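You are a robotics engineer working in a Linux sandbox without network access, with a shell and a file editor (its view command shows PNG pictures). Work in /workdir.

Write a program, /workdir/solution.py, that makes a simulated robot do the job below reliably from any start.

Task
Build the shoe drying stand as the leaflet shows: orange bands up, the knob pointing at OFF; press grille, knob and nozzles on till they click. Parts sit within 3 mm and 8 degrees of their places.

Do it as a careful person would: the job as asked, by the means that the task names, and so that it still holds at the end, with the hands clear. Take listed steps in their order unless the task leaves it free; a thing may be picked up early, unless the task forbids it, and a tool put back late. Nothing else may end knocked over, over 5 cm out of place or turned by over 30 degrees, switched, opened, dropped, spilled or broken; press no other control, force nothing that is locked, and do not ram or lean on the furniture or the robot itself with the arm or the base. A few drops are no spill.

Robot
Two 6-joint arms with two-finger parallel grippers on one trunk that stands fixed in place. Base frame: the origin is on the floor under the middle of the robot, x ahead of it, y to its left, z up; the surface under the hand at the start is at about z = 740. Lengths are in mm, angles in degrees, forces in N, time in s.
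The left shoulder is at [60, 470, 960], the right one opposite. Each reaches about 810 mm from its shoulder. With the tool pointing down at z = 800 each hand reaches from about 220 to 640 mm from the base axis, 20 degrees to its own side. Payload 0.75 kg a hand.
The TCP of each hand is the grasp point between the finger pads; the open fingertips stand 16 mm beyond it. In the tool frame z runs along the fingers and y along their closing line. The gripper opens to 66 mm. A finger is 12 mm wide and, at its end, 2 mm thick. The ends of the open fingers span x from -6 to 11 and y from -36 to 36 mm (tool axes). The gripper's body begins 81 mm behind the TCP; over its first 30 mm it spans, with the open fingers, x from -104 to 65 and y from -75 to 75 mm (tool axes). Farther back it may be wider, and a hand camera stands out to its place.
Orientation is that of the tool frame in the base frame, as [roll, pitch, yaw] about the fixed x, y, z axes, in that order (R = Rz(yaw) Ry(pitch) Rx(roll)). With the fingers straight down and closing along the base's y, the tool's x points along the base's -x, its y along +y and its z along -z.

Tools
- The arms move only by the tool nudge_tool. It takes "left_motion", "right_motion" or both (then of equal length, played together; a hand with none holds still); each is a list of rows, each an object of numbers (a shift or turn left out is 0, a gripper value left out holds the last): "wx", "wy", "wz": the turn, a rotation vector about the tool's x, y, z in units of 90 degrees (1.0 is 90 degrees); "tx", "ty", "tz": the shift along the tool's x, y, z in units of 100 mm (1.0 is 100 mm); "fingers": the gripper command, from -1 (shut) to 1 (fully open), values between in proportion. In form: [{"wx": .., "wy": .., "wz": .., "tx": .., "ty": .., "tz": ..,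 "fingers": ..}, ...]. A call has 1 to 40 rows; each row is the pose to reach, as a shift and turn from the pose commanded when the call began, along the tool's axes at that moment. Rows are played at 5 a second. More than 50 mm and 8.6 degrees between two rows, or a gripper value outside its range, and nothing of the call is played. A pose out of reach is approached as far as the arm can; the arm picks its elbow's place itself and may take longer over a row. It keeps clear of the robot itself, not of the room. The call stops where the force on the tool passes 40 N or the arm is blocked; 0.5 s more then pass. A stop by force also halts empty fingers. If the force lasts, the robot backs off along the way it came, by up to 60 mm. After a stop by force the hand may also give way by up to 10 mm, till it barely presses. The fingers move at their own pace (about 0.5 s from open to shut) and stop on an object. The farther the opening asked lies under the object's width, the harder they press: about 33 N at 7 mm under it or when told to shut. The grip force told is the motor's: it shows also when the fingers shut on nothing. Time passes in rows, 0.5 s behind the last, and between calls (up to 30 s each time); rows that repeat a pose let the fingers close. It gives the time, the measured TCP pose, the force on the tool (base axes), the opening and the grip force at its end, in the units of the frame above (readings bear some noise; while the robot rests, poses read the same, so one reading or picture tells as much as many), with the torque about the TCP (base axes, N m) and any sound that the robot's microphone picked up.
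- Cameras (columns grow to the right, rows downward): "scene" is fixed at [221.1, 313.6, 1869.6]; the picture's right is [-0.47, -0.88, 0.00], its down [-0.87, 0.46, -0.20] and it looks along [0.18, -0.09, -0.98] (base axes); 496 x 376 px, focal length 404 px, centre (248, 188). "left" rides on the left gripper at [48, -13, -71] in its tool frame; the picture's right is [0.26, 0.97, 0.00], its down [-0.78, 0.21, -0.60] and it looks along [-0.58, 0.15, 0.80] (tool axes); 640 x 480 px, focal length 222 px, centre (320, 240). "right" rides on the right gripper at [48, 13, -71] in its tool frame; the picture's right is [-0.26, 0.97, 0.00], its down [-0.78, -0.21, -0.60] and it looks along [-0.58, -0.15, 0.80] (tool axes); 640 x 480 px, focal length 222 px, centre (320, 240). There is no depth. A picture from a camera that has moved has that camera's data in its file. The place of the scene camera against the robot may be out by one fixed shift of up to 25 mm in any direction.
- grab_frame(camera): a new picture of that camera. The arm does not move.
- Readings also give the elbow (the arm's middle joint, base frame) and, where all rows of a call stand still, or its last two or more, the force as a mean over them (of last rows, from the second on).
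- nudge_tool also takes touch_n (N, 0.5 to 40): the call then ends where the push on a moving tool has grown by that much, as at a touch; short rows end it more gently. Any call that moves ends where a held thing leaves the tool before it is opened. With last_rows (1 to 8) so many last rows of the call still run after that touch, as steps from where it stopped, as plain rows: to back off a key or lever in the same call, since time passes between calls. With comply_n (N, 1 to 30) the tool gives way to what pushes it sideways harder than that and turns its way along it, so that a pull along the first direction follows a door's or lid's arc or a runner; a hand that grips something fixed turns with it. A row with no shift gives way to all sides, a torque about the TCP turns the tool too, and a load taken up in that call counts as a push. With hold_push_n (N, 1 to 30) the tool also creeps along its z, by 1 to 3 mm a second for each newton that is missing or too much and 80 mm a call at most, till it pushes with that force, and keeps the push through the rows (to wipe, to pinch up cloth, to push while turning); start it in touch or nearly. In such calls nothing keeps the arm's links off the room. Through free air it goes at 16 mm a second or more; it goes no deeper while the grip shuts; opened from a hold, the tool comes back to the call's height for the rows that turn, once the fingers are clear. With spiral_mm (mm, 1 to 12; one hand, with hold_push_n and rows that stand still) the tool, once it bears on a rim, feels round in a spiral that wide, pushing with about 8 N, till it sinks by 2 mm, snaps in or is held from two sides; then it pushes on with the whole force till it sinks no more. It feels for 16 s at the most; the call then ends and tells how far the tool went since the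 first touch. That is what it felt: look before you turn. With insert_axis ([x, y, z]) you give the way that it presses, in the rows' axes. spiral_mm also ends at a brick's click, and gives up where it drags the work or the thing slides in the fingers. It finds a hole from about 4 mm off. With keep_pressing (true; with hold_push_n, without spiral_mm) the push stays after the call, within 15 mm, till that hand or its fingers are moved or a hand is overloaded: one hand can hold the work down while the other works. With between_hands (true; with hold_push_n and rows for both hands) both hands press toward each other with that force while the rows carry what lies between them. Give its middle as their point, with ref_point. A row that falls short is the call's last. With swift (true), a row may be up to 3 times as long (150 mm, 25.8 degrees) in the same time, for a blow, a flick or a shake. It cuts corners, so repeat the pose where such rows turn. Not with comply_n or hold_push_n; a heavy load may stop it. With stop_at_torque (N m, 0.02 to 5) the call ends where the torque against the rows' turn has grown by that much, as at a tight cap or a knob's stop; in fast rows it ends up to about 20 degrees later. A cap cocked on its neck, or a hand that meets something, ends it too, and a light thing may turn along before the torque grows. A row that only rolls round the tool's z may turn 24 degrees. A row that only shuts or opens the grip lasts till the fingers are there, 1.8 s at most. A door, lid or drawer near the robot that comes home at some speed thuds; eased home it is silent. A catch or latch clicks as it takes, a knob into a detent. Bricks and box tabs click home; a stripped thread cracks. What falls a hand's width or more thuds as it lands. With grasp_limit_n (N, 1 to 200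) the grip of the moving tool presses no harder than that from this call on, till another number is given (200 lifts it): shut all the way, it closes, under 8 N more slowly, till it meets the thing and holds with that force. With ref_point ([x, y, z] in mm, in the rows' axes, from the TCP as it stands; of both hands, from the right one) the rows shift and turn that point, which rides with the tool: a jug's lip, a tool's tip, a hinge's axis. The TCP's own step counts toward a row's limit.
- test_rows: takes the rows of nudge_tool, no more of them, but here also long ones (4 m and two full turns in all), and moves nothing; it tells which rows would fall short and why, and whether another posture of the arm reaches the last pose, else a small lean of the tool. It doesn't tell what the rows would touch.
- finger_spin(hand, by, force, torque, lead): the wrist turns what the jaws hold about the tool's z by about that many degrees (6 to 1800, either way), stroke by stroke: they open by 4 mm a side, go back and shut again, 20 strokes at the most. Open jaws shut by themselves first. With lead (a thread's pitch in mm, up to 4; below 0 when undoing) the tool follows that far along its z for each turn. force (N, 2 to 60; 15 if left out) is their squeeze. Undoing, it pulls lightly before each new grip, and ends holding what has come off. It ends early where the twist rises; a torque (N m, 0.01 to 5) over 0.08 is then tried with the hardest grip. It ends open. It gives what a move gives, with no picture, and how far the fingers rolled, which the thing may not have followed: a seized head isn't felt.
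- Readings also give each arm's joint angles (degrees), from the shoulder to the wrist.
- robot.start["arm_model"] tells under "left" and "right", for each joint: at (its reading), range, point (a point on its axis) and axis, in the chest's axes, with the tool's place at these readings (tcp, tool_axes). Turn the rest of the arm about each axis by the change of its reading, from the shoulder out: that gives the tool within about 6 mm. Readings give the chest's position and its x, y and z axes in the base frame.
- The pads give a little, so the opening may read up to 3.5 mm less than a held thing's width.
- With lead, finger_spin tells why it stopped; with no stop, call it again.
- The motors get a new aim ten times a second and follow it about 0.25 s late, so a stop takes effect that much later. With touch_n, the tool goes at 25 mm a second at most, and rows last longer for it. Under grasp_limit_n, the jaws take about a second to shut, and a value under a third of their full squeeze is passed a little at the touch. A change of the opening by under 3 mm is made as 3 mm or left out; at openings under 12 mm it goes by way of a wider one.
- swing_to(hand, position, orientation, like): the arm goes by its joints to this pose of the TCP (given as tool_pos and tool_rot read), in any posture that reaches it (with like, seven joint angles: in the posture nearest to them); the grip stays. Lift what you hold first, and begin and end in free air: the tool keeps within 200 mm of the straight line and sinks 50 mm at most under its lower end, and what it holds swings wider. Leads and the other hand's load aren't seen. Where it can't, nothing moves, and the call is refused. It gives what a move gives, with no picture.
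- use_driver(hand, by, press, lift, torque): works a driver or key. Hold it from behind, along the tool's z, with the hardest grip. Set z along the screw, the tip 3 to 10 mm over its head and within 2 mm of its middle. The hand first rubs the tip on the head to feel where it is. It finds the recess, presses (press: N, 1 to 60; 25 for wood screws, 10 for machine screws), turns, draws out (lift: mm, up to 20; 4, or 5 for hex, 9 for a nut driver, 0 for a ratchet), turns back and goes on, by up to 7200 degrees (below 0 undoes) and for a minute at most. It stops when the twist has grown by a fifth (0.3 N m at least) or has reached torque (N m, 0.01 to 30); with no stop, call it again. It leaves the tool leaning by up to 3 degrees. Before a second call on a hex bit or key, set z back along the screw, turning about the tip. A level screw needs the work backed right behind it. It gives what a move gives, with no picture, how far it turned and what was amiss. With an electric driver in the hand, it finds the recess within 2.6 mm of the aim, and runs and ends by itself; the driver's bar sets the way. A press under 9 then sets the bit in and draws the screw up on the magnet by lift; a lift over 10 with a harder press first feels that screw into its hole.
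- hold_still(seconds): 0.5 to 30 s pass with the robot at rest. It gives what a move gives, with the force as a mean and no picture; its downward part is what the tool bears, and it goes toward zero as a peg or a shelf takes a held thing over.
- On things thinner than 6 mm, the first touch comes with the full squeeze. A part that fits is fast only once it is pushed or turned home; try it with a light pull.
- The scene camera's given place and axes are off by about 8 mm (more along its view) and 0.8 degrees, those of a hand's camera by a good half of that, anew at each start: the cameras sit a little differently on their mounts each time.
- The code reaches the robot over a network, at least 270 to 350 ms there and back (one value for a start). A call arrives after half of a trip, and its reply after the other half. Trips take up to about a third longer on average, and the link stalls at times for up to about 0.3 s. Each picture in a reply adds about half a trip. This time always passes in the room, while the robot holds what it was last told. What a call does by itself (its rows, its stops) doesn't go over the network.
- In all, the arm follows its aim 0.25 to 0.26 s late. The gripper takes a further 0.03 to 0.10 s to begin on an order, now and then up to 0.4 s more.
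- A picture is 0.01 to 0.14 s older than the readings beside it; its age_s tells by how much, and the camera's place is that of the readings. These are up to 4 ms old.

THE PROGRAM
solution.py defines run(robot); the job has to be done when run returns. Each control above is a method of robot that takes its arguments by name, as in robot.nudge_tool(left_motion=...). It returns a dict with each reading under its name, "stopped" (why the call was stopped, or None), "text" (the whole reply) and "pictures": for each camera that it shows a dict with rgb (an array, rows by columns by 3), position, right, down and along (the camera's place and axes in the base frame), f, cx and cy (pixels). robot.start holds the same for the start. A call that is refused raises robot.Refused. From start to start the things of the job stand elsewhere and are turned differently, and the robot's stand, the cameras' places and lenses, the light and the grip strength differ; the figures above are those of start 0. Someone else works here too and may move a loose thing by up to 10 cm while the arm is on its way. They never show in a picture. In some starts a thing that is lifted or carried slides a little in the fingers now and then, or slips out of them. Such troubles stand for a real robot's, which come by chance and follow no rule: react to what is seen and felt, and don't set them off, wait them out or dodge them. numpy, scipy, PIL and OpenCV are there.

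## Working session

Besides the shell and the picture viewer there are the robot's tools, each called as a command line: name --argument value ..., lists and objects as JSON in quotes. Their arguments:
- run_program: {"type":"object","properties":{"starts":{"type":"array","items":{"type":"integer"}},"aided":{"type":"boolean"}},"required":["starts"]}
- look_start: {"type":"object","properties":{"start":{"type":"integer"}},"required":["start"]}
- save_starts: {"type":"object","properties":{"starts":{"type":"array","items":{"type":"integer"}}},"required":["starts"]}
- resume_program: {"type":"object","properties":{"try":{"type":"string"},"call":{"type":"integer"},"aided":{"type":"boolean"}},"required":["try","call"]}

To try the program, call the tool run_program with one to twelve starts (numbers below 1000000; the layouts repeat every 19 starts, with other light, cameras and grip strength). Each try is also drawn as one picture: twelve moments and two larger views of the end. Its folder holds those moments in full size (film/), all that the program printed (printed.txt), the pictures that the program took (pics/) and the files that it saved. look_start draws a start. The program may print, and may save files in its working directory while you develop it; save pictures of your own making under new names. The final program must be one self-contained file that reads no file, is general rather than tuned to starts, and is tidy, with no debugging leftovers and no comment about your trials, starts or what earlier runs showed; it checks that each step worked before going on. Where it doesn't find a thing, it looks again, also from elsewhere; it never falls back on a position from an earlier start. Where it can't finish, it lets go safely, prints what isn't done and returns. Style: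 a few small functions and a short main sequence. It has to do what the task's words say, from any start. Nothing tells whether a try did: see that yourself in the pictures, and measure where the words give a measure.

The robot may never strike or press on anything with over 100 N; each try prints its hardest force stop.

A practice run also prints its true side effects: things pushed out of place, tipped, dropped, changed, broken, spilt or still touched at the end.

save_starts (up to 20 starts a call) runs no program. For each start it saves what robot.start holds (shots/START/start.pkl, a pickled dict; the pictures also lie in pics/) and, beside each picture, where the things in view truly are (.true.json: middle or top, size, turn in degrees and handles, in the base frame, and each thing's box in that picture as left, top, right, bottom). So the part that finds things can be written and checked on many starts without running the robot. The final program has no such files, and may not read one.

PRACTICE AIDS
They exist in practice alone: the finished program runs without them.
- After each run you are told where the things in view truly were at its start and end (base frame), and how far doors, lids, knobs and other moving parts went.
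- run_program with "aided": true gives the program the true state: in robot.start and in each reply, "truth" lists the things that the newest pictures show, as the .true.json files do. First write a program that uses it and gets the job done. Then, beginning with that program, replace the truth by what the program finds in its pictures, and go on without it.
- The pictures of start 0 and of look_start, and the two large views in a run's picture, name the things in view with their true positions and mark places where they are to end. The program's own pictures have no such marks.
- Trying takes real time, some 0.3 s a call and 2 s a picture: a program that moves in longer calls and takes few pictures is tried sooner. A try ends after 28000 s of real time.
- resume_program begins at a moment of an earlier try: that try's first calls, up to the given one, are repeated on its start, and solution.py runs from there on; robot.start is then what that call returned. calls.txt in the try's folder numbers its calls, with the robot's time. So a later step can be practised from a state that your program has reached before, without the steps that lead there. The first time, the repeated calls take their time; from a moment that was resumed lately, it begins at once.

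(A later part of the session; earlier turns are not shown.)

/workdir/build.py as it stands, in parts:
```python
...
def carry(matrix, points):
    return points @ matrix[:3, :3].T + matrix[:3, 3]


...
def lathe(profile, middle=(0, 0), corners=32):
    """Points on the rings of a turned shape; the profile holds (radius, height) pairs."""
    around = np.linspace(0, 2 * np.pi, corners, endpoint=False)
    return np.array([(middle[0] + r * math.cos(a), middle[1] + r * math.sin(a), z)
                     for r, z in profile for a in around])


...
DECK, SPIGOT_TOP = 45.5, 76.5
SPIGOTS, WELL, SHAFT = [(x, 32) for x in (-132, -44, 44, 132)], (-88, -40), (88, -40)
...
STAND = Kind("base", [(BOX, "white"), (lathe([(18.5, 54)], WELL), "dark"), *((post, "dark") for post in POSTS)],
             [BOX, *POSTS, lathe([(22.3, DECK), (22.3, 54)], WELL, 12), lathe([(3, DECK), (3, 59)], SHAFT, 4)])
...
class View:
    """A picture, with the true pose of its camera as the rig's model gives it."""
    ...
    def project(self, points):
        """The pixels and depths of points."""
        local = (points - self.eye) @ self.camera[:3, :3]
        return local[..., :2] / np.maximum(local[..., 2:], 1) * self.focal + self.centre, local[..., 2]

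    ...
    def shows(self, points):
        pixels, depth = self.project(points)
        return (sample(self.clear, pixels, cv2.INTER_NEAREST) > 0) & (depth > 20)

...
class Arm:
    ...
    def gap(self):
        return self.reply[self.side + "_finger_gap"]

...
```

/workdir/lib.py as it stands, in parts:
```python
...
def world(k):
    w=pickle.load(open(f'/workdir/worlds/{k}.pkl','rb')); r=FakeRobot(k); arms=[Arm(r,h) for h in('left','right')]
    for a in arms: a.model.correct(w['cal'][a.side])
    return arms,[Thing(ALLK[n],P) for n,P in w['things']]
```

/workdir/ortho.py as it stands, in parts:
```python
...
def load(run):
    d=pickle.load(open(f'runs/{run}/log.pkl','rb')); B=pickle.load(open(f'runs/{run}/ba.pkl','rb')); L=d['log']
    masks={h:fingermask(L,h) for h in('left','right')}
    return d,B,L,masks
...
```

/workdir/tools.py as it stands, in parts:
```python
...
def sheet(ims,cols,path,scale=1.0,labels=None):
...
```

```bash
cd /workdir && cat tools.py && ls runs/009_start0 runs/009_start0/pics runs/009_start0/film && cat runs/009_start0/printed.txt | cut -c1-330 | head -120
```

```text
import numpy as np, cv2, pickle
def sheet(ims,cols,path,scale=1.0,labels=None):
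    out=[]
    for i,im in enumerate(ims):
        im=np.ascontiguousarray(im)
        if scale!=1: im=cv2.resize(im,None,fx=scale,fy=scale,interpolation=cv2.INTER_AREA if scale<1 else cv2.INTER_CUBIC)
        else: im=im.copy()
        cv2.putText(im,str(labels[i] if labels else i),(4,16),0,0.55,(255,255,0),2)
        out.append(im)
    H=max(o.shape[0] for o in out); W=max(o.shape[1] for o in out)
    out=[np.pad(o,((0,H-o.shape[0]),(0,W-o.shape[1]),(0,0))) for o in out]
    while len(out)%cols: out.append(out[0]*0)
    cv2.imwrite(path,np.vstack([np.hstack(out[i:i+cols]) for i in range(0,len(out),cols)])[:,:,::-1])
runs/009_start0:
calls.txt
film
film.png
pics
printed.txt
rec.pkl
solution.py

runs/009_start0/film:
00_0s.png
01_24s.png
02_35s.png
03_62s.png
04_104s.png
05_120s.png
06_159s.png
07_177s.png
08_208s.png
09_263s.png
10_299s.png
11_338s.png

runs/009_start0/pics:
000_left.json
000_left.png
000_right.json
000_right.png
000_scene.json
000_scene.png
005_left.json
005_left.png
016_left.json
016_left.png
023_left.json
023_left.png
029_left.json
029_left.png
032_left.json
032_left.png
037_left.json
037_left.png
047_left.json
047_left.png
049_left.json
049_left.png
053_left.json
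053_left.png
056_left.json
056_left.png
060_left.json
060_left.png
067_left.json
067_left.png
073_left.json
073_left.png
076_left.json
076_left.png
079_left.json
079_left.png
083_left.json
083_left.png
092_left.json
092_left.png
095_left.json
095_left.png
099_left.json
099_left.png
103_left.json
103_left.png
106_left.json
106_left.png
119_left.json
119_left.png
121_left.json
121_left.png
124_left.json
124_left.png
127_left.json
127_left.png
130_left.json
130_left.png
139_left.json
139_left.png
142_left.json
142_left.png
145_left.json
145_left.png
148_left.json
148_left.png
151_left.json
151_left.png
159_left.json
159_left.png
162_left.json
162_left.png
166_left.json
166_left.png
170_left.json
170_left.png
===== filter left 4.285586202961995 (np.int64(0), np.int64(0), np.int64(3), np.int64(0), np.int64(13)) (np.int64(0), np.int64(0), np.int64(3), np.int64(0), np.int64(0)) True
3 t12 hover [-1.8  -0.6   1.95] [-0.03 -0.53  0.6  -0.05  0.12  0.13] F [-11.7, 7.4, 1.2] gap 51.9 0.1 left joints allow a turn about the tool's z of: [160.0, -190.0]
refit [-0.1  -0.09 -0.  ] 0.7938144329896907 0.7938144329896907
5 t15 low [-1.59 -0.12 -0.48] [-0.04 -0.05  0.05  0.2   0.47 -0.17] F [-8.1, 6.1, 2.4] gap 51.9 0.1 left joints allow a turn about the tool's z of: [150.0, -190.0]
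6 t16   home [0.58 0.08 0.45] [-0.04 -0.14  0.28  0.13 -0.49 -0.19] F [1.3, -0.8, 1.7] gap 51.9 0.1 left joints allow a turn about the tool's z of: [150.0, -190.0]
7 t18 at part [0.27 0.5  2.77] [-0.01 -0.17 -0.26  0.32  0.49 -0.52] F [-12.0, 7.3, 2.9] gap 51.9 0.2 left joints allow a turn about the tool's z of: [150.0, -190.0]
8 t20   home [ 0.67 -0.64 -0.52] [-0.05 -0.12  0.52 -0.2  -0.91  0.26] F [2.5, -2.9, 2.1] gap 51.9 0.1 left joints allow a turn about the tool's z of: [150.0, -190.0]
9 t21   home [-2.1  -1.11 -1.92] [-0.05 -0.01  0.25 -0.15  0.28  0.3 ] F [-11.1, 8.4, 2.6] gap 51.9 0.2 left joints allow a turn about the tool's z of: [150.0, -190.0]
10 t22   home [ 0.79 -0.07  2.51] [ 0.1  -0.09 -0.28 -0.48  0.32  0.78] F [-11.7, 7.9, 3.2] gap 51.9 0.0 left joints allow a turn about the tool's z of: [150.0, -190.0]
11 t24 closed [1.7  0.53 2.95] [ 0.1   0.02 -0.55 -0.23  0.33  0.57] F [-3.1, 1.4, 1.5] gap 34.6 32.9 left joints allow a turn about the tool's z of: [150.0, -190.0]
12 t29 above [-0.64 -0.13  0.6 ] [ 0.   -0.25  0.28 -0.16 -0.18  0.49] F [0.4, -0.5, 2.6] gap 34.6 32.8 left joints allow a turn about the tool's z of: [60.0, -280.0]
in hand [-0.11  0.3   0.09  2.57  0.21  2.71] 0.7647058823529411
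mate [-0.   -0.   -0.28  0.64 -0.16 -0.  ] 0.8027049864747654
14 t31 entry [-1.68  0.78 -0.99] [0.1  0.08 0.11 0.22 0.21 0.04] F [-1.8, 1.1, 2.7] gap 34.6 33.0 left joints allow a turn about the tool's z of: [60.0, -290.0]
15 t32   home [0.17 0.95 0.15] [ 0.06 -0.14  0.13  0.09 -0.25  0.2 ] F [2.3, 0.2, -4.1] gap 34.6 33.0 left joints allow a turn about the tool's z of: [60.0, -290.0]
16 t34   home [ 0.66 -0.72 -0.08] [-0.1   0.08 -0.1  -0.09 -0.05  0.36] F [-6.9, 0.4, 0.9] gap 34.6 33.1 left joints allow a turn about the tool's z of: [60.0, -290.0]
17 t35   home [-0.65 -0.64 -0.93] [-0.14 -0.01  0.24 -0.1  -0.34  0.15] F [7.2, -0.9, -2.8] gap 34.6 33.2 left joints allow a turn about the tool's z of: [60.0, -290.0]
in hand [ 0.06  0.6   0.04  0.05 -0.28 -1.11] 0.7647058823529411
mate [-0.   -0.   -0.1  -0.21  0.18 -0.  ] 0.7341765057094514
18 t35 entry [-0.9  -0.34  1.03] [-0.38 -0.41  0.15  0.86 -0.24 -0.89] F [7.2, -0.9, -2.8] gap 34.6 33.2 left joints allow a turn about the tool's z of: [60.0, -290.0]
19 t37   home [0.69 1.19 1.11] [ 0.16 -0.01 -0.31  0.34  0.42  0.12] F [-6.3, -0.8, 0.5] gap 34.6 32.8 left joints allow a turn about the tool's z of: [60.0, -290.0]
20 t38   home [1.47 0.54 0.08] [ 0.05  0.1  -0.23  0.06 -0.05  0.09] F [0.6, 0.7, 2.8] gap 34.6 32.5 left joints allow a turn about the tool's z of: [60.0, -290.0]
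21 t39   home [-0.05  0.12 -1.46] [-0.02  0.11  0.18 -0.17 -0.42  0.35] F [8.6, 0.6, -3.4] gap 34.6 32.6 left joints allow a turn about the tool's z of: [60.0, -290.0]
22 t49 pressed [  0.06   1.24 -10.92] [ 0.44  1.06  1.5  -2.97 -2.87  3.65] F [1.2, 0.7, 5.0] gap 34.6 32.5 left joints allow a turn about the tool's z of: [50.0, -290.0] | the left tool went since the first touch: [-3.2, 1.9, -7.5] | stopped in row 3 (left hand): it sank and bears again, or is held from two sides; the commanded
part now [-88.99 -39.24  46.1 ] tilt 1.4551134924011395
in hand [ 0.09 -0.43 -0.09  0.13 -0.06  0.35] 0.5555555555555556 [-88.74 -39.34  45.74]
24 t51 opened [  0.41   1.5  -10.96] [ 0.43  1.02  1.53 -2.96 -3.06  3.72] F [3.1, 0.7, 1.3] gap 51.7 0.1 left joints allow a turn about the tool's z of: [50.0, -290.0]
25 t53 up [-5.03 -1.42 -6.12] [ 0.    0.77  0.45 -0.34  0.41  1.07] F [1.2, -0.6, -5.3] gap 51.7 0.1 left joints allow a turn about the tool's z of: [60.0, -280.0]
placed 0.7014925373134329 [-88.47 -39.95  45.81] 1.4631689445582616
27 t54 swung F [1.9, -0.9, -5.4] gap 51.7 0.0 
===== grille left 0.25051927957508113 (np.int64(0), np.int64(0), np.int64(0), np.int64(0), np.int64(6)) (np.int64(0), np.int64(0), np.int64(0), np.int64(0), np.int64(32)) True
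28 t62 hover [0.48 1.19 0.98] [ 0.19  0.02 -0.27 -0.08  0.35  0.08] F [1.9, -0.4, 3.5] gap 65.7 0.0 left joints allow a turn about the tool's z of: [230.0, -110.0]
refit [0.6 0.3 0. ] 0.5590268780769558 0.5823469225857236
30 t65 low [0.58 0.22 0.03] [-0.06  0.11 -0.21  0.25  0.17 -0.23] F [0.9, -0.4, 2.2] gap 65.7 0.0 left joints allow a turn about the tool's z of: [230.0, -110.0]
31 t67 at part [1.01 0.14 1.74] [-0.03 -0.12 -0.24  0.14  0.33  0.18] F [1.7, -0.2, 3.1] gap 65.7 0.1 left joints allow a turn about the tool's z of: [230.0, -110.0]
32 t68   home [ 0.13  0.48 -1.36] [ 0.03  0.15  0.08  0.12 -0.35  0.21] F [2.4, -0.2, 3.0] gap 65.7 0.0 left joints allow a turn about the tool's z of: [230.0, -110.0]
33 t69   home [-1.9   0.12 -1.53] [-0.03  0.12  0.18  0.18  0.04 -0.09] F [5.7, 0.9, -4.7] gap 65.7 0.0 left joints allow a turn about the tool's z of: [230.0, -110.0]
34 t71   home [-0.68  0.32  0.28] [ 0.    0.02 -0.12  0.13  0.42  0.21] F [-0.2, -0.2, -5.3] gap 65.7 0.0 left joints allow a turn about the tool's z of: [230.0, -110.0]
35 t72 closed [ 0.59 -0.29  1.01] [ 0.06 -0.05 -0.18 -0.31  0.26  0.5 ] F [3.9, 0.0, 0.1] gap 49.3 32.8 left joints allow a turn about the tool's z of: [230.0, -110.0]
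36 t81 above [-0.25  1.02  1.  ] [ 0.06 -0.22  0.12  0.23 -0.03  0.05] F [1.5, 0.0, 3.5] gap 49.3 32.8 left joints allow a turn about the tool's z of: [60.0, -280.0]
in hand [-0.24 -1.2   0.16 -0.76 -0.18  0.65] 0.7670403334072657
mate [-0.   -0.    0.22  0.16  0.02 -0.  ] 0.7137107998932003
38 t84 entry [ 0.1  -0.01  0.64] [ 0.02 -0.02 -0.14 -0.07  0.26 -0.18] F [1.3, -0.9, 2.8] gap 49.3 33.2 left joints allow a turn about the tool's z of: [60.0, -280.0]
in hand [-0.12  0.21  0.24  0.05  0.35 -0.44] 0.6237578947203498
mate [-0.   -0.    0.16  0.42 -0.25  0.  ] 0.6655602113648794
39 t84 entry [0.16 0.17 2.08] [-0.03 -0.29 -0.05  0.13  0.25 -0.12] F [1.3, -0.9, 2.8] gap 49.3 33.2 left joints allow a turn about the tool's z of: [60.0, -280.0]
40 t86   home [ 0.03 -0.03 -0.22] [-0.09  0.04 -0.    0.22 -0.02 -0.28] F [-0.4, 0.2, 2.3] gap 49.3 32.7 left joints allow a turn about the tool's z of: [60.0, -280.0]
41 t104 pressed [  0.93   1.36 -10.31] [ 0.37  1.58 -0.04 -0.38 -1.35  3.08] F [-6.1, -2.8, 11.5] gap 49.3 33.4 left joints allow a turn about the tool's z of: [60.0, -290.0] | the left tool went since the first touch: [0.6, 0.7, -0.1]
part now [-88.88 -38.79  46.69] tilt 0.3880085689590922
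in hand [-0.29 -0.4  -0.01 -0.19  0.05 -0.07] 0.6610728361799911 [-88.51 -38.9   46.75]
43 t105 opened [  1.89   9.75 -11.73] [ 1.46  1.79 -0.04  0.1  -1.83  2.9 ] F [-2.2, 0.2, 3.8] gap 65.9 0.1 left joints allow a turn about the tool's z of: [60.0, -290.0]
44 t107 up [ -2.72  -1.28 -10.93] [ 0.05  1.44  0.31 -0.51 -0.5   0.76] F [-0.1, 0.4, -4.9] gap 65.9 0.1 left joints allow a turn about the tool's z of: [60.0, -290.0]
placed 0.7741772731552776 [-87.97 -40.21  47.62] 0.023171187471063674
46 t109 swung F [0.0, 0.6, -5.1] gap 65.9 0.1 
===== knob left 0.03658087016872982 (np.int64(0), np.int64(0), np.int64(0), np.int64(1), np.int64(27)) (np.int64(0), np.int64(0), np.int64(0), np.int64(1), np.int64(27)) True
47 t114 hover [-0.05 -0.33  2.56] [-0.04 -0.39 -0.01 -0.03  0.29 -0.33] F [1.8, -0.7, 3.2] gap 43.0 0.1 left joints allow a turn about the tool's z of: [180.0, -170.0]
refit [ 0.56 -0.22 -0.  ] 0.7437759823269314 0.7431822694378134
49 t117 low [-1.34 -0.09 -0.03] [-0.03 -0.02  0.05  0.06  0.3  -0.25] F [0.2, 1.2, 2.8] gap 43.0 0.0 left joints allow a turn about the tool's z of: [180.0, -170.0]
50 t118   home [ 0.5   0.07 -0.39] [-0.05 -0.    0.11  0.16 -0.39 -0.28] F [0.5, 0.1, 2.9] gap 43.0 0.0 left joints allow a turn about the tool's z of: [180.0, -170.0]
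51 t120 at part [ 0.33  0.14 -0.26] [ 0.05 -0.01  0.1  -0.08 -0.31  0.01] F [-0.6, -0.4, 4.0] gap 43.0 0.0 left joints allow a turn about the tool's z of: [180.0, -170.0]
52 t122 closed [ 0.08  0.44 -0.65] [ 0.1   0.06  0.08 -0.1  -0.26  0.18] F [-1.5, 2.5, 4.5] gap 25.8 33.1 left joints allow a turn about the tool's z of: [180.0, -170.0]
53 t125 above [ 0.68 -0.93  0.62] [-0.18  0.04 -0.2   0.15  0.14 -0.38] F [-6.3, 5.6, -0.6] gap 25.8 32.9 left joints allow a turn about the tool's z of: [120.0, -220.0]
in hand [-0.29  1.25  0.86 -0.02 -0.18 -0.71] 0.7368421052631579
mate [-0.   -0.    0.25 -0.44 -0.32  0.  ] 0.6021052471207984
55 t128 entry [ 1.2  -0.25  1.87] [-0.09 -0.07 -0.3   0.16  0.24 -0.24] F [0.7, -1.4, 3.9] gap 25.8 32.9 left joints allow a turn about the tool's z of: [120.0, -220.0]
56 t129   home [-0.68  0.93 -1.15] [ 0.05 -0.06  0.37  0.19 -0.44 -0.25] F [1.5, -0.9, 2.3] gap 25.8 33.9 left joints allow a turn about the tool's z of: [120.0, -220.0]
57 t130   home [-0.77  0.34 -1.18] [ 0.02  0.16 -0.03  0.06  0.16  0.13] F [-1.1, 2.6, 0.4] gap 25.8 33.2 left joints allow a turn about the tool's z of: [120.0, -220.0]
58 t132   home [-0.11  0.35 -0.46] [ 0.06  0.16 -0.18 -0.04  0.25  0.22] F [3.4, -4.5, -3.7] gap 25.8 32.5 left joints allow a turn about the tool's z of: [120.0, -220.0]
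in hand [-0.3   0.19  0.2  -0.08 -0.34 -0.28] 0.7368421052631579
mate [-0.    0.   -0.22  0.22 -0.16 -0.  ] 0.606440385425792
59 t132 entry [-0.24  0.15  0.82] [-0.11 -0.06 -0.08  0.36  0.24  0.04] F [3.4, -4.5, -3.7] gap 25.8 32.5 left joints allow a turn about the tool's z of: [120.0, -220.0]
60 t148 pressed [10.28 11.45 -7.24] [ 1.26  1.52 -1.14  0.33 -1.99  1.23] F [-2.9, 3.8, 2.6] gap 25.8 33.1 left joints allow a turn about the tool's z of: [120.0, -220.0] | the left tool went since the first touch: [10.9, 5.5, -4.2]
part now [ 85.55 -24.33  54.74] tilt 1.6586220788229358
in hand [ 0.3   3.   -0.2  -0.27  0.13 -0.01] 0.7402597402597403 [ 84.76 -24.33  54.85]
62 t150 opened [10.71 10.14 -7.76] [ 1.06  1.62 -1.19  0.43 -2.09  0.86] F [1.6, -0.6, 2.6] gap 42.8 0.0 left joints allow a turn about the tool's z of: [120.0, -220.0]
63 t152 up [ -2.99  -0.37 -15.22] [ 0.01  1.73  0.2  -0.12 -0.27  0.67] F [0.6, 0.1, -4.3] gap 42.8 0.0 left joints allow a turn about the tool's z of: [120.0, -220.0]
placed 0.764409838901477 [ 85.41 -23.95  45.97] 1.333211383882629
65 t153 swung F [-2.4, 0.4, -2.9] gap 42.8 0.1 
===== drip cup left 0.15160826171453487 (np.int64(0), np.int64(0), np.int64(1), np.int64(1), np.int64(0)) (np.int64(0), np.int64(0), np.int64(1), np.int64(1), np.int64(21)) True
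66 t159 hover [2.07 0.45 0.  ] [ 0.02  0.13 -0.26  0.1  -0.16 -0.16] F [1.4, 1.0, 3.5] gap 65.8 0.0 left joints allow a turn about the tool's z of: [180.0, -160.0]
refit [ 0.22  0.13 -0.  ] 0.8611111111111112 0.8611111111111112
68 t162 low [1.08 0.77 0.33] [ 0.01 -0.06 -0.06  0.25 -0.15 -0.21] F [1.7, 0.9, 3.5] gap 65.8 0.1 left joints allow a turn about the tool's z of: [180.0, -160.0]
69 t163   home [0.89 0.8  0.13] [ 0.03 -0.05 -0.01  0.23 -0.2  -0.28] F [1.2, -0.7, 2.8] gap 65.8 0.1 left joints allow a turn about the tool's z of: [180.0, -160.0]
70 t164   home [ 0.59  0.84 -0.07] [ 0.03 -0.05  0.06  0.24 -0.27 -0.28] F [0.4, -0.4, 4.0] gap 65.8 0.1 left joints allow a turn about the tool's z of: [180.0, -160.0]
71 t166   home [-1.13 -0.08 -1.08] [ 0.03  0.19  0.04 -0.08  0.06  0.15] F [-2.4, -1.7, 1.8] gap 65.8 0.0 left joints allow a turn about the tool's z of: [180.0, -160.0]
72 t168 at part [ 0.17  0.56 -0.76] [ 0.07  0.18 -0.1   0.07 -0.01  0.02] F [-0.7, 0.4, 3.3] gap 65.8 0.0 left joints allow a turn about the tool's z of: [180.0, -160.0]
73 t170 closed [ 0.22  0.55 -0.84] [ 0.15  0.19 -0.1  -0.1  -0.03  0.03] F [2.3, -0.1, 4.9] gap 54.5 33.0 left joints allow a turn about the tool's z of: [180.0, -160.0]
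74 t174 above [-1.39 -0.24 -0.84] [-0.02 -0.24  0.58  0.   -0.44 -0.17] F [-9.3, 2.4, 0.2] gap 54.5 32.5 left joints allow a turn about the tool's z of: [130.0, -210.0]
in hand [-0.13 -0.07  0.04 -1.52  0.22  0.55] 0.8857142857142857
mate [-0.    0.   -0.07  0.08  0.28 -0.  ] 0.5636439746430045
76 t177 entry [-0.28 -0.44  1.18] [-0.06 -0.25  0.17  0.   -0.05 -0.02] F [0.9, -1.2, 1.6] gap 54.5 32.9 left joints allow a turn about the tool's z of: [130.0, -210.0]
in hand [-0.11 -0.32  0.09  0.27 -0.4   0.81] 0.8850574712643678
mate [-0.    0.    0.09 -0.03  0.16  0.  ] 0.5567558527494731
77 t177 entry [-0.6  -0.56  1.44] [-0.   -0.52  0.55 -0.13 -0.48  0.15] F [0.9, -1.2, 1.6] gap 54.5 32.9 left joints allow a turn about the tool's z of: [130.0, -210.0]
78 t178   home [-0.47 -0.35 -1.42] [ 0.01  0.02  0.25 -0.11 -0.32  0.22] F [-9.4, 3.1, 0.7] gap 54.5 33.2 left joints allow a turn about the tool's z of: [130.0, -210.0]
79 t180   home [ 0.76 -0.24 -0.03] [ 0.03  0.11 -0.21 -0.16  0.06  0.24] F [-8.4, 2.4, 0.8] gap 54.5 33.3 left joints allow a turn about the tool's z of: [130.0, -210.0]
80 t185 pressed [  1.64   0.02 -35.25] [-0.08  4.78 -0.72  0.38 -2.4  -1.16] F [-0.2, 0.1, 2.1] gap 54.5 32.8 left joints allow a turn about the tool's z of: [130.0, -210.0] | the left tool went since the first touch: [-0.1, 0.0, -28.2] | stopped in row 3 (left hand): it sank and bears again, or is held from two sides; the comma
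part now [-131.84   33.02   44.31] tilt 1.5350498884624275
in hand [ 0.19 -1.07  0.05  0.12  0.32 -1.01] 0.8429540334826837 [-131.51   33.52   45.27]
82 t187 opened [  1.61  -0.53 -35.22] [-0.08  4.77 -0.72  0.22 -2.4  -1.11] F [-2.4, -0.5, 0.1] gap 65.9 0.1 left joints allow a turn about the tool's z of: [130.0, -210.0]
83 t188 up [ -0.88  -0.87 -10.33] [ 0.01  1.47 -0.28 -0.27 -0.03  0.79] F [1.2, -0.9, -5.2] gap 65.9 0.1 left joints allow a turn about the tool's z of: [130.0, -210.0]
placed 0.8489360724555122 [-131.43   32.87   44.46] 0.6701811635133378
85 t190 swung F [-2.0, 1.3, -2.8] gap 65.9 0.0 
===== short tube left 6.976368772101957e-13 (np.int64(0), np.int64(0), np.int64(0), np.int64(0), np.int64(4)) (np.int64(0), np.int64(0), np.int64(0), np.int64(0), np.int64(3)) True
86 t194 hover [1.29 1.24 1.49] [ 0.05 -0.01 -0.3   0.24  0.11  0.04] F [8.5, 4.8, -1.8] gap 47.0 0.1 left joints allow a turn about the tool's z of: [50.0, -290.0]
refit [0.28 0.76 0.  ] 0.383865245752941 0.5086374895834509
88 t197 low [0.83 0.37 0.28] [ 0.06  0.03 -0.12 -0.06 -0.05  0.1 ] F [0.6, 0.8, 2.1] gap 47.0 0.1 left joints allow a turn about the tool's z of: [50.0, -290.0]
89 t199   home [-0.67  0.21 -2.12] [ 0.02  0.07  0.35  0.02 -0.48  0.17] F [2.2, 0.8, 2.4] gap 47.0 0.0 left joints allow a turn about the tool's z of: [50.0, -290.0]
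90 t200   home [-1.32  0.07  0.34] [ 0.04 -0.   -0.07 -0.08  0.5   0.29] F [-0.4, 0.1, -5.0] gap 47.0 0.0 left joints allow a turn about the tool's z of: [50.0, -290.0]
91 t201   home [ 0.92 -1.04  1.06] [-0.15 -0.07 -0.11  0.04 -0.01  0.04] F [2.2, 2.5, -2.3] gap 47.0 0.1 left joints allow a turn about the tool's z of: [50.0, -290.0]
92 t203 at part [ 1.11 -0.53  0.56] [-0.08 -0.06 -0.02  0.02 -0.24 -0.03] F [1.8, 0.9, 3.3] gap 47.0 0.1 left joints allow a turn about the tool's z of: [50.0, -290.0]
93 t204   home [-1.48 -0.53 -0.6 ] [-0.06 -0.13  0.39  0.02 -0.2  -0.24] F [0.5, 0.3, 1.0] gap 47.0 0.1 left joints allow a turn about the tool's z of: [50.0, -290.0]
94 t206   home [0.06 0.82 0.14] [ 0.14  0.16 -0.34 -0.12  0.48  0.28] F [-4.5, -2.6, 1.2] gap 47.0 0.2 left joints allow a turn about the tool's z of: [50.0, -290.0]
95 t207   home [ 2.06  0.44 -0.02] [ 0.1   0.13 -0.23 -0.16 -0.26  0.26] F [7.8, 4.3, -1.7] gap 47.0 0.1 left joints allow a turn about the tool's z of: [50.0, -290.0]
96 t208 closed [ 2.   -0.44  0.09] [-0.01  0.11 -0.23 -0.15 -0.23  0.04] F [7.5, 4.6, -0.5] gap 29.7 33.1 left joints allow a turn about the tool's z of: [50.0, -290.0]
97 t212 above [ 0.64 -1.12 -0.29] [-0.19  0.09 -0.08  0.09 -0.07 -0.18] F [6.4, -1.6, -2.0] gap 29.7 33.3 left joints allow a turn about the tool's z of: [120.0, -220.0]
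in hand [ 0.47  0.78 -0.15 -0.7  -0.5  -0.04] 0.39000818921298513
mate [-0.    0.   -0.14 -0.25 -0.1  -0.  ] 0.49651046636830204
99 t215 entry [ 0.18 -0.4  -0.2 ] [-0.19  0.01  0.03  0.33 -0.1  -0.49] F [1.0, -0.5, 2.6] gap 29.7 33.2 left joints allow a turn about the tool's z of: [120.0, -220.0]
in hand [-0.22 -1.01  0.11  0.02  0.45 -0.26] 0.2781531015648899
```

View /workdir/start0/pics/000_scene.png

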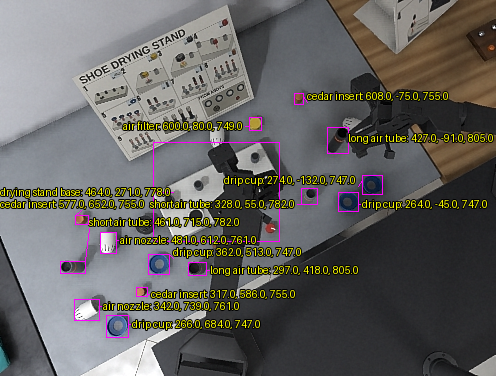

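```bash
cd /workdir && ls -lt v | head -60; ls pics; cat runs/009_start0/printed.txt | cut -c1-260 | sed 's/left joints allow a turn about the tool.s z of: \[[^]]*\]//' | tail -n +121 | grep -v '  home'
```

```text
total 94612
-rw-r--r-- 1 agent agent 1801680 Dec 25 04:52 a.png
-rw-r--r-- 1 agent agent 1306401 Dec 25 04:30 b.png
-rw-r--r-- 1 agent agent 1887547 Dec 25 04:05 m4.png
-rw-r--r-- 1 agent agent 2526760 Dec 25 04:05 m3.png
-rw-r--r-- 1 agent agent 2518053 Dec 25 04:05 m2.png
-rw-r--r-- 1 agent agent 2248241 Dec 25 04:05 m1.png
-rw-r--r-- 1 agent agent 2558379 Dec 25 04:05 m0.png
-rw-r--r-- 1 agent agent 1396664 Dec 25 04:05 leaf0.png
-rw-r--r-- 1 agent agent 1473421 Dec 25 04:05 s18_left.png
-rw-r--r-- 1 agent agent 1149301 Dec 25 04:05 s18_right.png
-rw-r--r-- 1 agent agent 1522541 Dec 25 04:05 s18_scene.png
-rw-r--r-- 1 agent agent 1523165 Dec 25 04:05 s17_left.png
-rw-r--r-- 1 agent agent 1104005 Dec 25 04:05 s17_right.png
-rw-r--r-- 1 agent agent 1894119 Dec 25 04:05 s17_scene.png
-rw-r--r-- 1 agent agent 1383516 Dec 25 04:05 s16_left.png
-rw-r--r-- 1 agent agent 1524054 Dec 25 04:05 s16_right.png
-rw-r--r-- 1 agent agent 1632730 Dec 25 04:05 s16_scene.png
-rw-r--r-- 1 agent agent 1252968 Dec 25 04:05 s15_left.png
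-rw-r--r-- 1 agent agent 1470190 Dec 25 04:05 s15_right.png
-rw-r--r-- 1 agent agent 1599128 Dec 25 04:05 s15_scene.png
-rw-r--r-- 1 agent agent 1177545 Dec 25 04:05 s14_left.png
-rw-r--r-- 1 agent agent 1440699 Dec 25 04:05 s14_right.png
-rw-r--r-- 1 agent agent 1676335 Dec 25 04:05 s14_scene.png
-rw-r--r-- 1 agent agent 1260372 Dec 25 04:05 s13_left.png
-rw-r--r-- 1 agent agent 1097812 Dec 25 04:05 s13_right.png
-rw-r--r-- 1 agent agent 1656083 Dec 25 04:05 s13_scene.png
-rw-r--r-- 1 agent agent 1103368 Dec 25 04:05 s12_left.png
-rw-r--r-- 1 agent agent 1195206 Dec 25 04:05 s12_right.png
-rw-r--r-- 1 agent agent 1895645 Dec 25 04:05 s12_scene.png
-rw-r--r-- 1 agent agent 1447522 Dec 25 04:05 s11_left.png
-rw-r--r-- 1 agent agent 1158207 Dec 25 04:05 s11_right.png
-rw-r--r-- 1 agent agent 1802743 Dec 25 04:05 s11_scene.png
-rw-r--r-- 1 agent agent 1193483 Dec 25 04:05 s10_left.png
-rw-r--r-- 1 agent agent 1143723 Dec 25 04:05 s10_right.png
-rw-r--r-- 1 agent agent 1710033 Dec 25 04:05 s10_scene.png
-rw-r--r-- 1 agent agent 1188103 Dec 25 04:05 s9_left.png
-rw-r--r-- 1 agent agent 1131197 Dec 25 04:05 s9_right.png
-rw-r--r-- 1 agent agent 1736973 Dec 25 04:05 s9_scene.png
-rw-r--r-- 1 agent agent 1368222 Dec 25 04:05 s8_left.png
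-rw-r--r-- 1 agent agent 1090644 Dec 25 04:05 s8_right.png
-rw-r--r-- 1 agent agent 1561838 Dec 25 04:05 s8_scene.png
-rw-r--r-- 1 agent agent 1178963 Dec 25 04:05 s7_left.png
-rw-r--r-- 1 agent agent 1150028 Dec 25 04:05 s7_right.png
-rw-r--r-- 1 agent agent 1449256 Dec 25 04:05 s7_scene.png
-rw-r--r-- 1 agent agent 1249429 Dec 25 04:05 s6_left.png
-rw-r--r-- 1 agent agent 1378179 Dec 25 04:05 s6_right.png
-rw-r--r-- 1 agent agent 1560623 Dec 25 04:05 s6_scene.png
-rw-r--r-- 1 agent agent 1204855 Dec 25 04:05 s5_left.png
-rw-r--r-- 1 agent agent 1461901 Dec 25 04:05 s5_right.png
-rw-r--r-- 1 agent agent 1375143 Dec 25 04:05 s5_scene.png
-rw-r--r-- 1 agent agent 1150415 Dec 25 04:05 s4_left.png
-rw-r--r-- 1 agent agent 1445566 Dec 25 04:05 s4_right.png
-rw-r--r-- 1 agent agent 1700712 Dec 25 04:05 s4_scene.png
-rw-r--r-- 1 agent agent 1458261 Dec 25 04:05 s3_left.png
-rw-r--r-- 1 agent agent 1397462 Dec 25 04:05 s3_right.png
-rw-r--r-- 1 agent agent 1807968 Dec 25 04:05 s3_scene.png
-rw-r--r-- 1 agent agent 1378205 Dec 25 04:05 s2_left.png
-rw-r--r-- 1 agent agent 1231666 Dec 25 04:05 s2_right.png
-rw-r--r-- 1 agent agent 1833568 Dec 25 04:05 s2_scene.png
mate [ 0.   -0.    0.02  0.15  0.15  0.  ] 0.5981357628201681
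100 t215 entry [ 0.44 -0.28  1.07] [ 0.12 -0.53  0.63 -0.39 -0.97  0.25] F [1.0, -0.5, 2.6] gap 29.7 33.2 
101 t235 pressed [ -0.08   1.2  -30.08] [ 0.74  2.39  2.55 -1.43 -5.44  2.22] F [-3.6, -2.8, 11.6] gap 29.5 33.3  | the left tool went since the first touch: [-0.5, 0.8, -0.3]
part now [-131.78   32.47   49.42] tilt 1.3394477063938333
in hand [ 1.06  1.13  0.04 -0.03 -0.18 -0.38] 0.27565540068163846 [-132.18   30.71   49.82]
103 t237 opened [  0.18  10.83 -31.8 ] [ 1.66  2.58  2.6  -0.56 -5.75  1.49] F [-1.0, -0.2, 1.8] gap 47.5 0.1 
104 t239 up [ -3.07  -0.6  -14.31] [ 0.06  1.42  0.7  -0.28 -0.62  1.09] F [-0.3, -0.8, -5.0] gap 47.5 0.0 
placed 0.333439755673502 [-133.07   30.5    50.42] 0.588336327516048
106 t240 swung F [-2.9, 0.9, -3.3] gap 47.5 0.1 
===== cedar insert left 0.8461314824857025 (np.int64(0), np.int64(0), np.int64(0), np.int64(1), np.int64(35)) (np.int64(0), np.int64(0), np.int64(0), np.int64(1), np.int64(23)) True
107 t246 hover [0.64 0.79 0.22] [ 0.05  0.09 -0.18  0.22  0.13 -0.49] F [0.7, 0.4, 3.7] gap 39.5 0.0 
refit [0.22 1.36 0.  ] 0.6127958473792443 0.6705844160226675
109 t249 low [-0.11  0.91 -1.22] [ 0.03  0.18  0.12  0.4  -0.39 -0.41] F [1.3, 0.7, 2.9] gap 39.5 0.1 
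112 t253 at part [ 1.27  0.56 -0.41] [ 0.05  0.23 -0.29  0.17  0.07 -0.4 ] F [1.3, 0.3, 3.0] gap 39.5 0.1 
114 t256 closed [-0.67  0.47 -0.04] [-0.04 -0.14  0.28  0.42 -0.34 -0.33] F [2.4, 1.6, 0.9] gap 22.4 33.1 
115 t260 above [ 0.09 -1.28 -0.48] [-0.16 -0.01  0.1  -0.01 -0.17 -0.28] F [-7.7, 2.2, -1.2] gap 22.4 32.7 
in hand [ 0.35  0.82 -0.06 -0.95 -0.15 -0.77] 0.6363636363636364
mate [ 0.23  0.2   0.   -0.21 -0.12  0.12] 0.22384924989351088
117 t263 entry [ 0.15  0.   -0.77] [-0.06  0.1   0.01  0.15 -0.08 -0.28] F [3.2, -1.2, 2.3] gap 22.4 33.2 
in hand [ 0.03  0.59 -0.09  0.25 -0.43  0.51] 0.6428571428571429
mate [ 0.04 -0.34 -0.    0.21  0.04 -0.14] 0.07828853955234054
118 t263 entry [-0.24 -0.25 -0.16] [-0.23  0.3  -0.44  0.46  0.68 -0.66] F [3.2, -1.2, 2.3] gap 22.4 33.2 
119 t282 pressed [  1.06   3.13 -15.09] [ 0.47  1.84  0.21 -0.15 -1.2   0.34] F [5.4, -3.0, 7.8] gap 22.4 33.3  | the left tool went since the first touch: [1.4, 2.9, 0.6]
part now [-134.64   33.    120.4 ] tilt 0.8513240149016418
in hand [-0.   -0.35 -0.01  0.03  0.07  0.05] 0.3939393939393939 [-134.59   33.17  120.34]
121 t284 opened [  0.8    5.22 -16.03] [ 0.73  1.79  0.47 -0.1  -1.56  0.25] F [3.1, -1.2, 3.2] gap 39.3 0.0 
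122 t286 up [ -2.99  -0.05 -13.07] [ 0.02  1.09  0.94 -0.03 -0.54  0.67] F [1.0, -0.8, -4.8] gap 39.3 0.2 
placed 0.5918367346938775 [-132.7    31.32  119.7 ] 0.3515963619519661
124 t288 swung F [-6.0, 1.4, -2.7] gap 39.3 0.1 
===== nozzle left 1.0520016466191526 (np.int64(0), np.int64(0), np.int64(7), np.int64(1), np.int64(0)) (np.int64(0), np.int64(0), np.int64(7), np.int64(1), np.int64(4)) True
125 t292 hover [-0.16 -0.98  1.96] [-0.22 -0.38  0.09  0.27 -0.17 -0.3 ] F [1.5, -0.4, 3.4] gap 57.4 0.1 
refit [0.66 0.44 0.  ] 0.5034852909397435 0.721935957838225
127 t295 low [ 1.17 -0.75  0.74] [-0.14  0.   -0.32  0.52  0.02 -0.83] F [-4.4, -2.3, 3.6] gap 57.4 0.1 
129 t299 at part [1.19 1.7  1.14] [ 0.11 -0.23  0.1  -0.26 -0.35  0.3 ] F [-4.1, -1.8, 4.0] gap 57.4 0.1 
131 t302 closed [-0.73 -1.34 -1.39] [-0.09  0.3  -0.22  0.42  0.31  0.25] F [-4.5, -2.8, 2.8] gap 37.9 33.0 
132 t310 above [-1.18 -0.25 -0.83] [-0.05 -0.01  0.04  0.44  0.08  0.03] F [0.2, 0.8, 3.4] gap 37.9 32.3 
in hand [ 0.16 -0.41 -0.33  0.02  0.01 -0.64] 0.5775533412658062
mate [-0.08 -0.06 -0.    0.8  -0.96  0.  ] 0.0
134 t313 entry [-0.52  0.62 -0.84] [-0.05 -0.06 -0.06  0.75 -0.22 -0.38] F [0.9, 1.0, 2.2] gap 37.9 32.8 
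in hand [-0.01 -0.28  0.01  0.79 -0.31 -0.5 ] 0.5521750418993893
mate [-0.13  0.02  0.   -0.27 -1.6   0.01] -0.21807219872107872
136 t314 entry [0.62 1.37 1.72] [ 0.16 -0.23 -0.17  0.53  0.05 -0.78] F [1.0, -0.3, 1.1] gap 37.9 33.1 
138 t330 pressed [  8.1   -5.36 -10.26] [ 0.23  3.71 -0.88 -5.84  1.94  5.65] F [-1.2, -0.6, 2.2] gap 37.9 33.1  | the left tool went since the first touch: [7.1, -4.2, -10.4] | stopped in row 3 (l
part now [-124.29   41.82  125.44] tilt 3.235774749385363
in hand [ 0.08  0.64 -0.2  -0.85 -0.14  0.06] 0.02642100053675035 [-124.5    41.77  124.76]
140 t332 opened [  7.28  -5.28 -11.3 ] [ 0.22  3.75 -0.9  -5.34  1.93  5.31] F [-1.1, -0.4, -0.4] gap 57.0 0.2 
141 t334 up [-4.62 -0.66 -8.43] [0.19 0.94 0.39 0.25 0.97 0.33] F [0.1, -0.1, -4.9] gap 57.0 0.0 
placed 0.10859089871247608 [-126.08   43.2   119.19] 3.9726610934667415
143 t336 swung F [1.3, 0.1, -5.3] gap 57.0 0.0 
```

```bash
cd /workdir && python -c "
from tools import *
import cv2
ims=[cv2.imread('runs/009_start0/pics/%s_left.png'%n)[:,:,::-1][60:400,100:540] for n in ('016','023','067','073','076','079')]
sheet(ims,3,'v/a.png',1.4,['016','023','067','073','076','079'])
"
```

```text
(no output)
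```

View /workdir/v/leaf0.png

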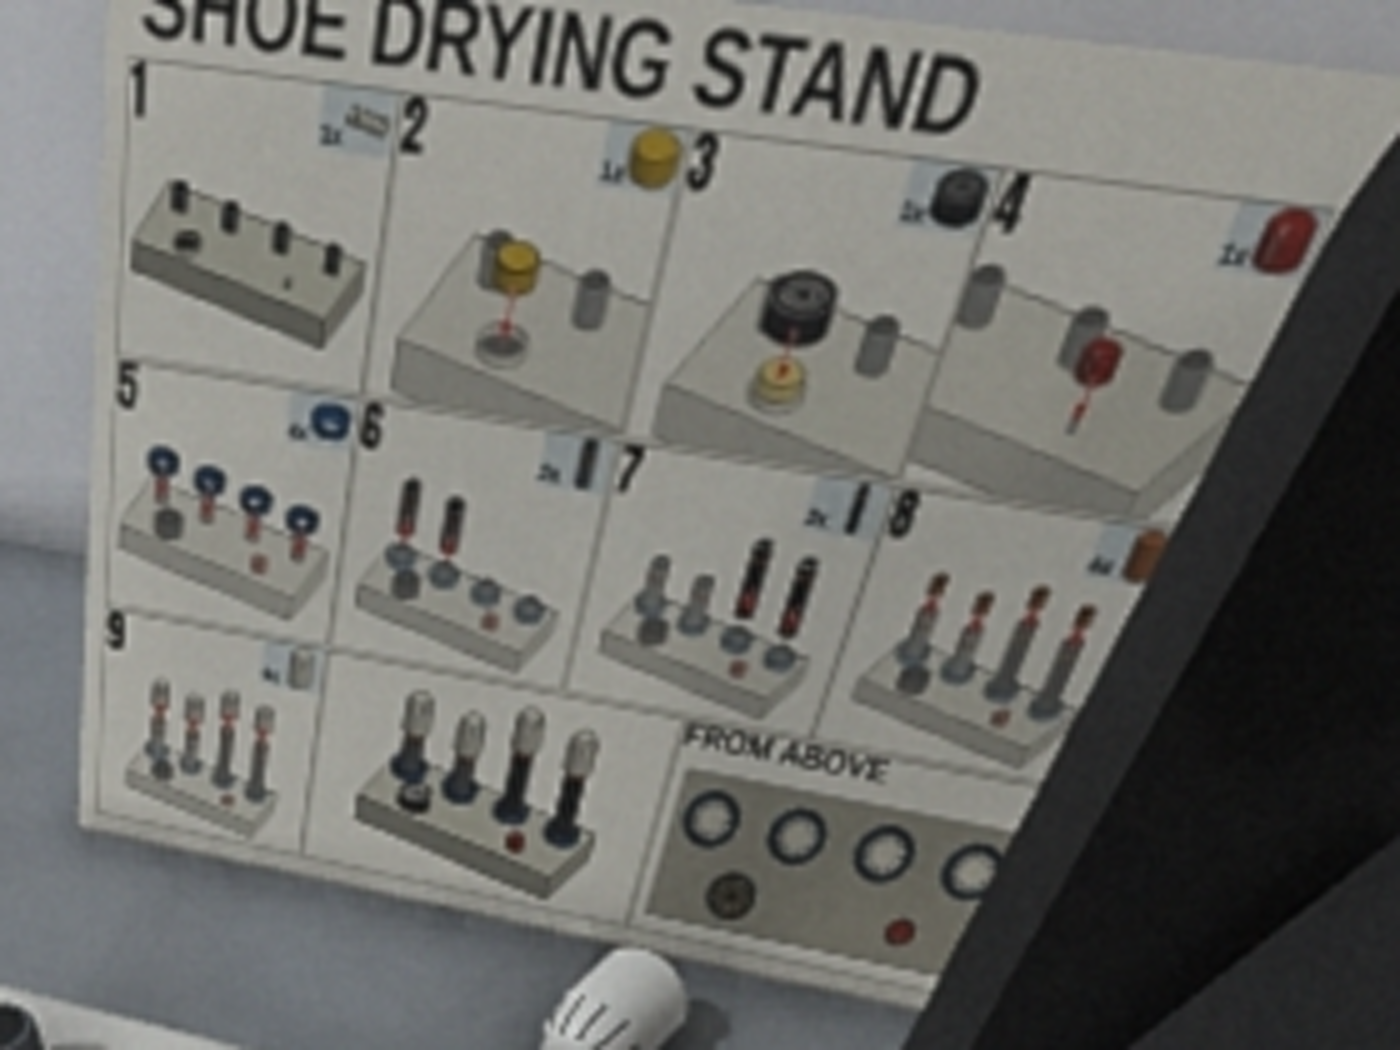

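View /workdir/v/a.png

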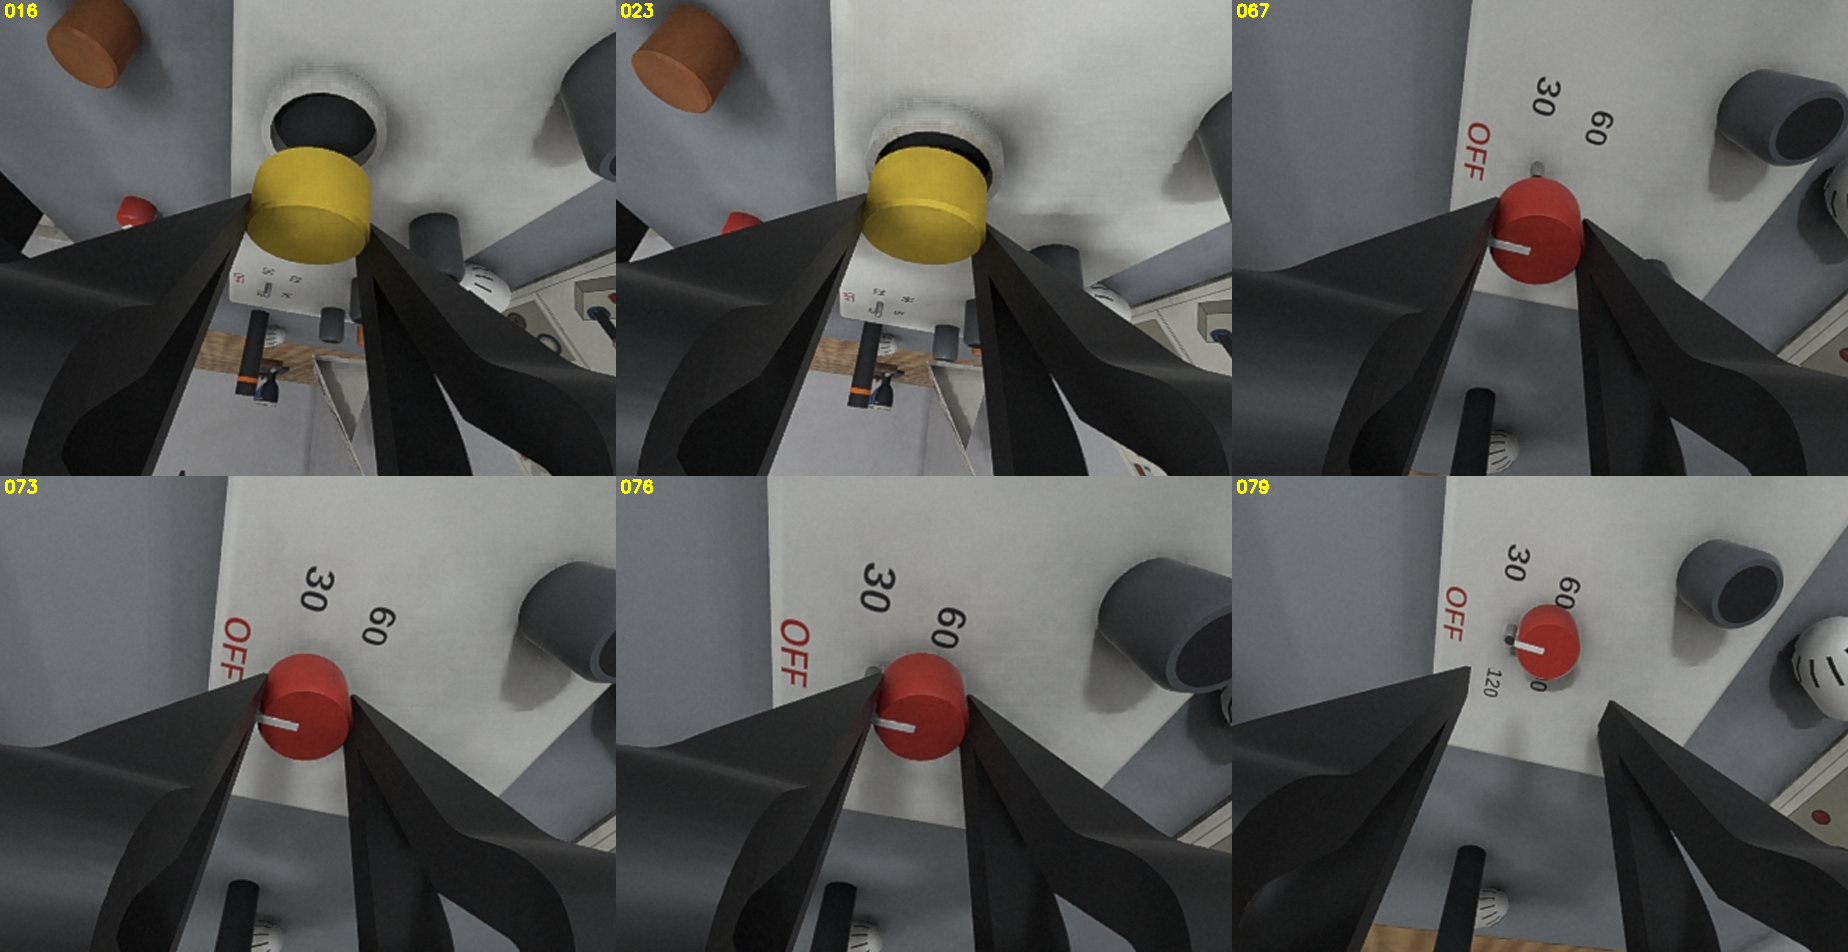

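```bash
cd /workdir && cat >> lib.py <<'EOF'
def load_rec(path):
    f=open(glob.glob('/workdir/runs/%s*/rec.pkl'%path)[0],'rb'); start=pickle.load(f); calls=[]
    while True:
        try: calls.append(pickle.load(f))
        except Exception: break
    return start,calls
def rec_views(path,k,cal=None):
    """views by call number (1-based) with the world's calibration"""
    start,calls=load_rec(path); arms,T=world(k); models={a.side:a.model for a in arms}; gap={'left':66,'right':66}; V={}
    for i,(n,kw,r) in enumerate(calls,1):
        for h in gap:
            if h+'_finger_gap' in r: gap[h]=r[h+'_finger_gap']
        if n=='grab_frame' and kw['camera']!='scene': h=kw['camera']; V[i]=View(r['pictures'][h],models[h],gap[h])
    return V,T,calls,arms
def zoom(view,point,mm,things=(),px=420,marks=()):
    u,z=view.project(point); r=mm*view.focal/z; s=px/(2*r)
    M=np.array([[s,0,px/2-s*u[0]],[0,s,px/2-s*u[1]]]); im=cv2.warpAffine(np.clip(view.rgb,0,255).astype(np.uint8),M,(px,px),flags=cv2.INTER_CUBIC)
    pt=lambda U:((U@M[:,:2].T+M[:,2])*16).astype(np.int32)
    for t in things:
        for P,c in t.kind.patches:
            U,z=view.project(carry(t.pose,P))
            if (z>15).sum()>3: cv2.polylines(im,[cv2.convexHull(pt(U[z>15]))],True,(0,255,0),1,cv2.LINE_AA,4)
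    for P in marks: cv2.polylines(im,[pt(view.project(P)[0])],True,(0,255,255),1,cv2.LINE_AA,4)
    return im
EOF
cat > t10.py <<'EOF'
from lib import *
V,T,calls,arms=rec_views('009',0); st=[t for t in T if t.kind is STAND][0]
print(list(V))
ims=[];lab=[]
for i,v in V.items():
    p=carry(st.pose,np.array([*SHAFT,52.]))
    if v.shows(p[None])[0] and math.dist(v.eye,p)<260:
        ims.append(zoom(v,p,16,px=300,marks=[carry(st.pose,lathe([(3,z)],SHAFT)) for z in (DECK,59)])); lab.append(i)
sheet(ims[:18],6,'v/a.png',1,lab)
EOF
python t10.py
```

```text
[4, 13, 18, 23, 26, 29, 37, 39, 42, 45, 48, 54, 59, 61, 64, 67, 75, 77, 81, 84, 87, 98, 100, 102, 105, 108, 116, 118, 120, 123, 126, 133, 136, 139, 142]
```

View /workdir/v/a.png

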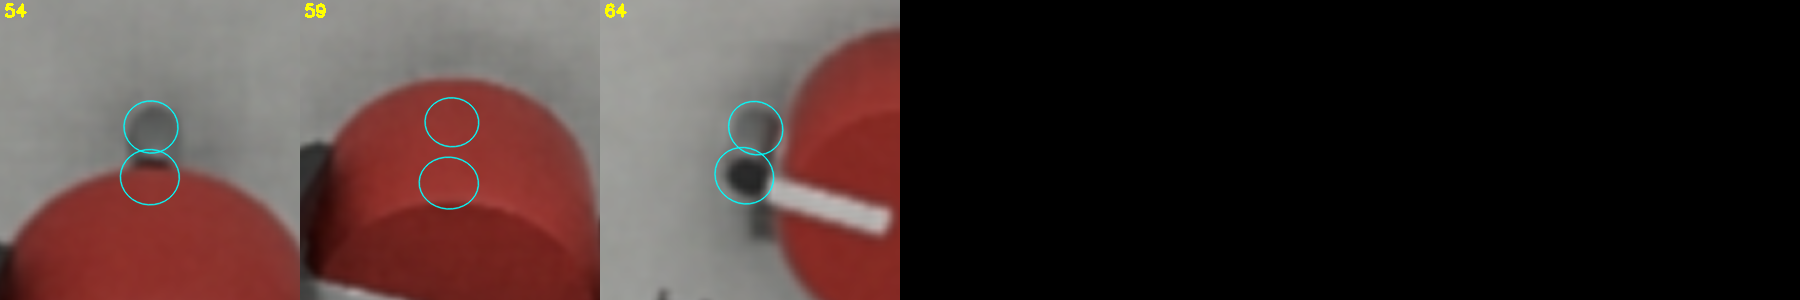

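```bash
cd /workdir && python -c "
from tools import *
import cv2
L=('106','119','124','127','130','139','142','145','148','159','162','170')
ims=[cv2.imread('runs/009_start0/pics/%s_left.png'%n)[:,:,::-1][70:350,170:490] for n in L]
sheet(ims,4,'v/a.png',1.5,L)
"
```

```text
(no output)
```

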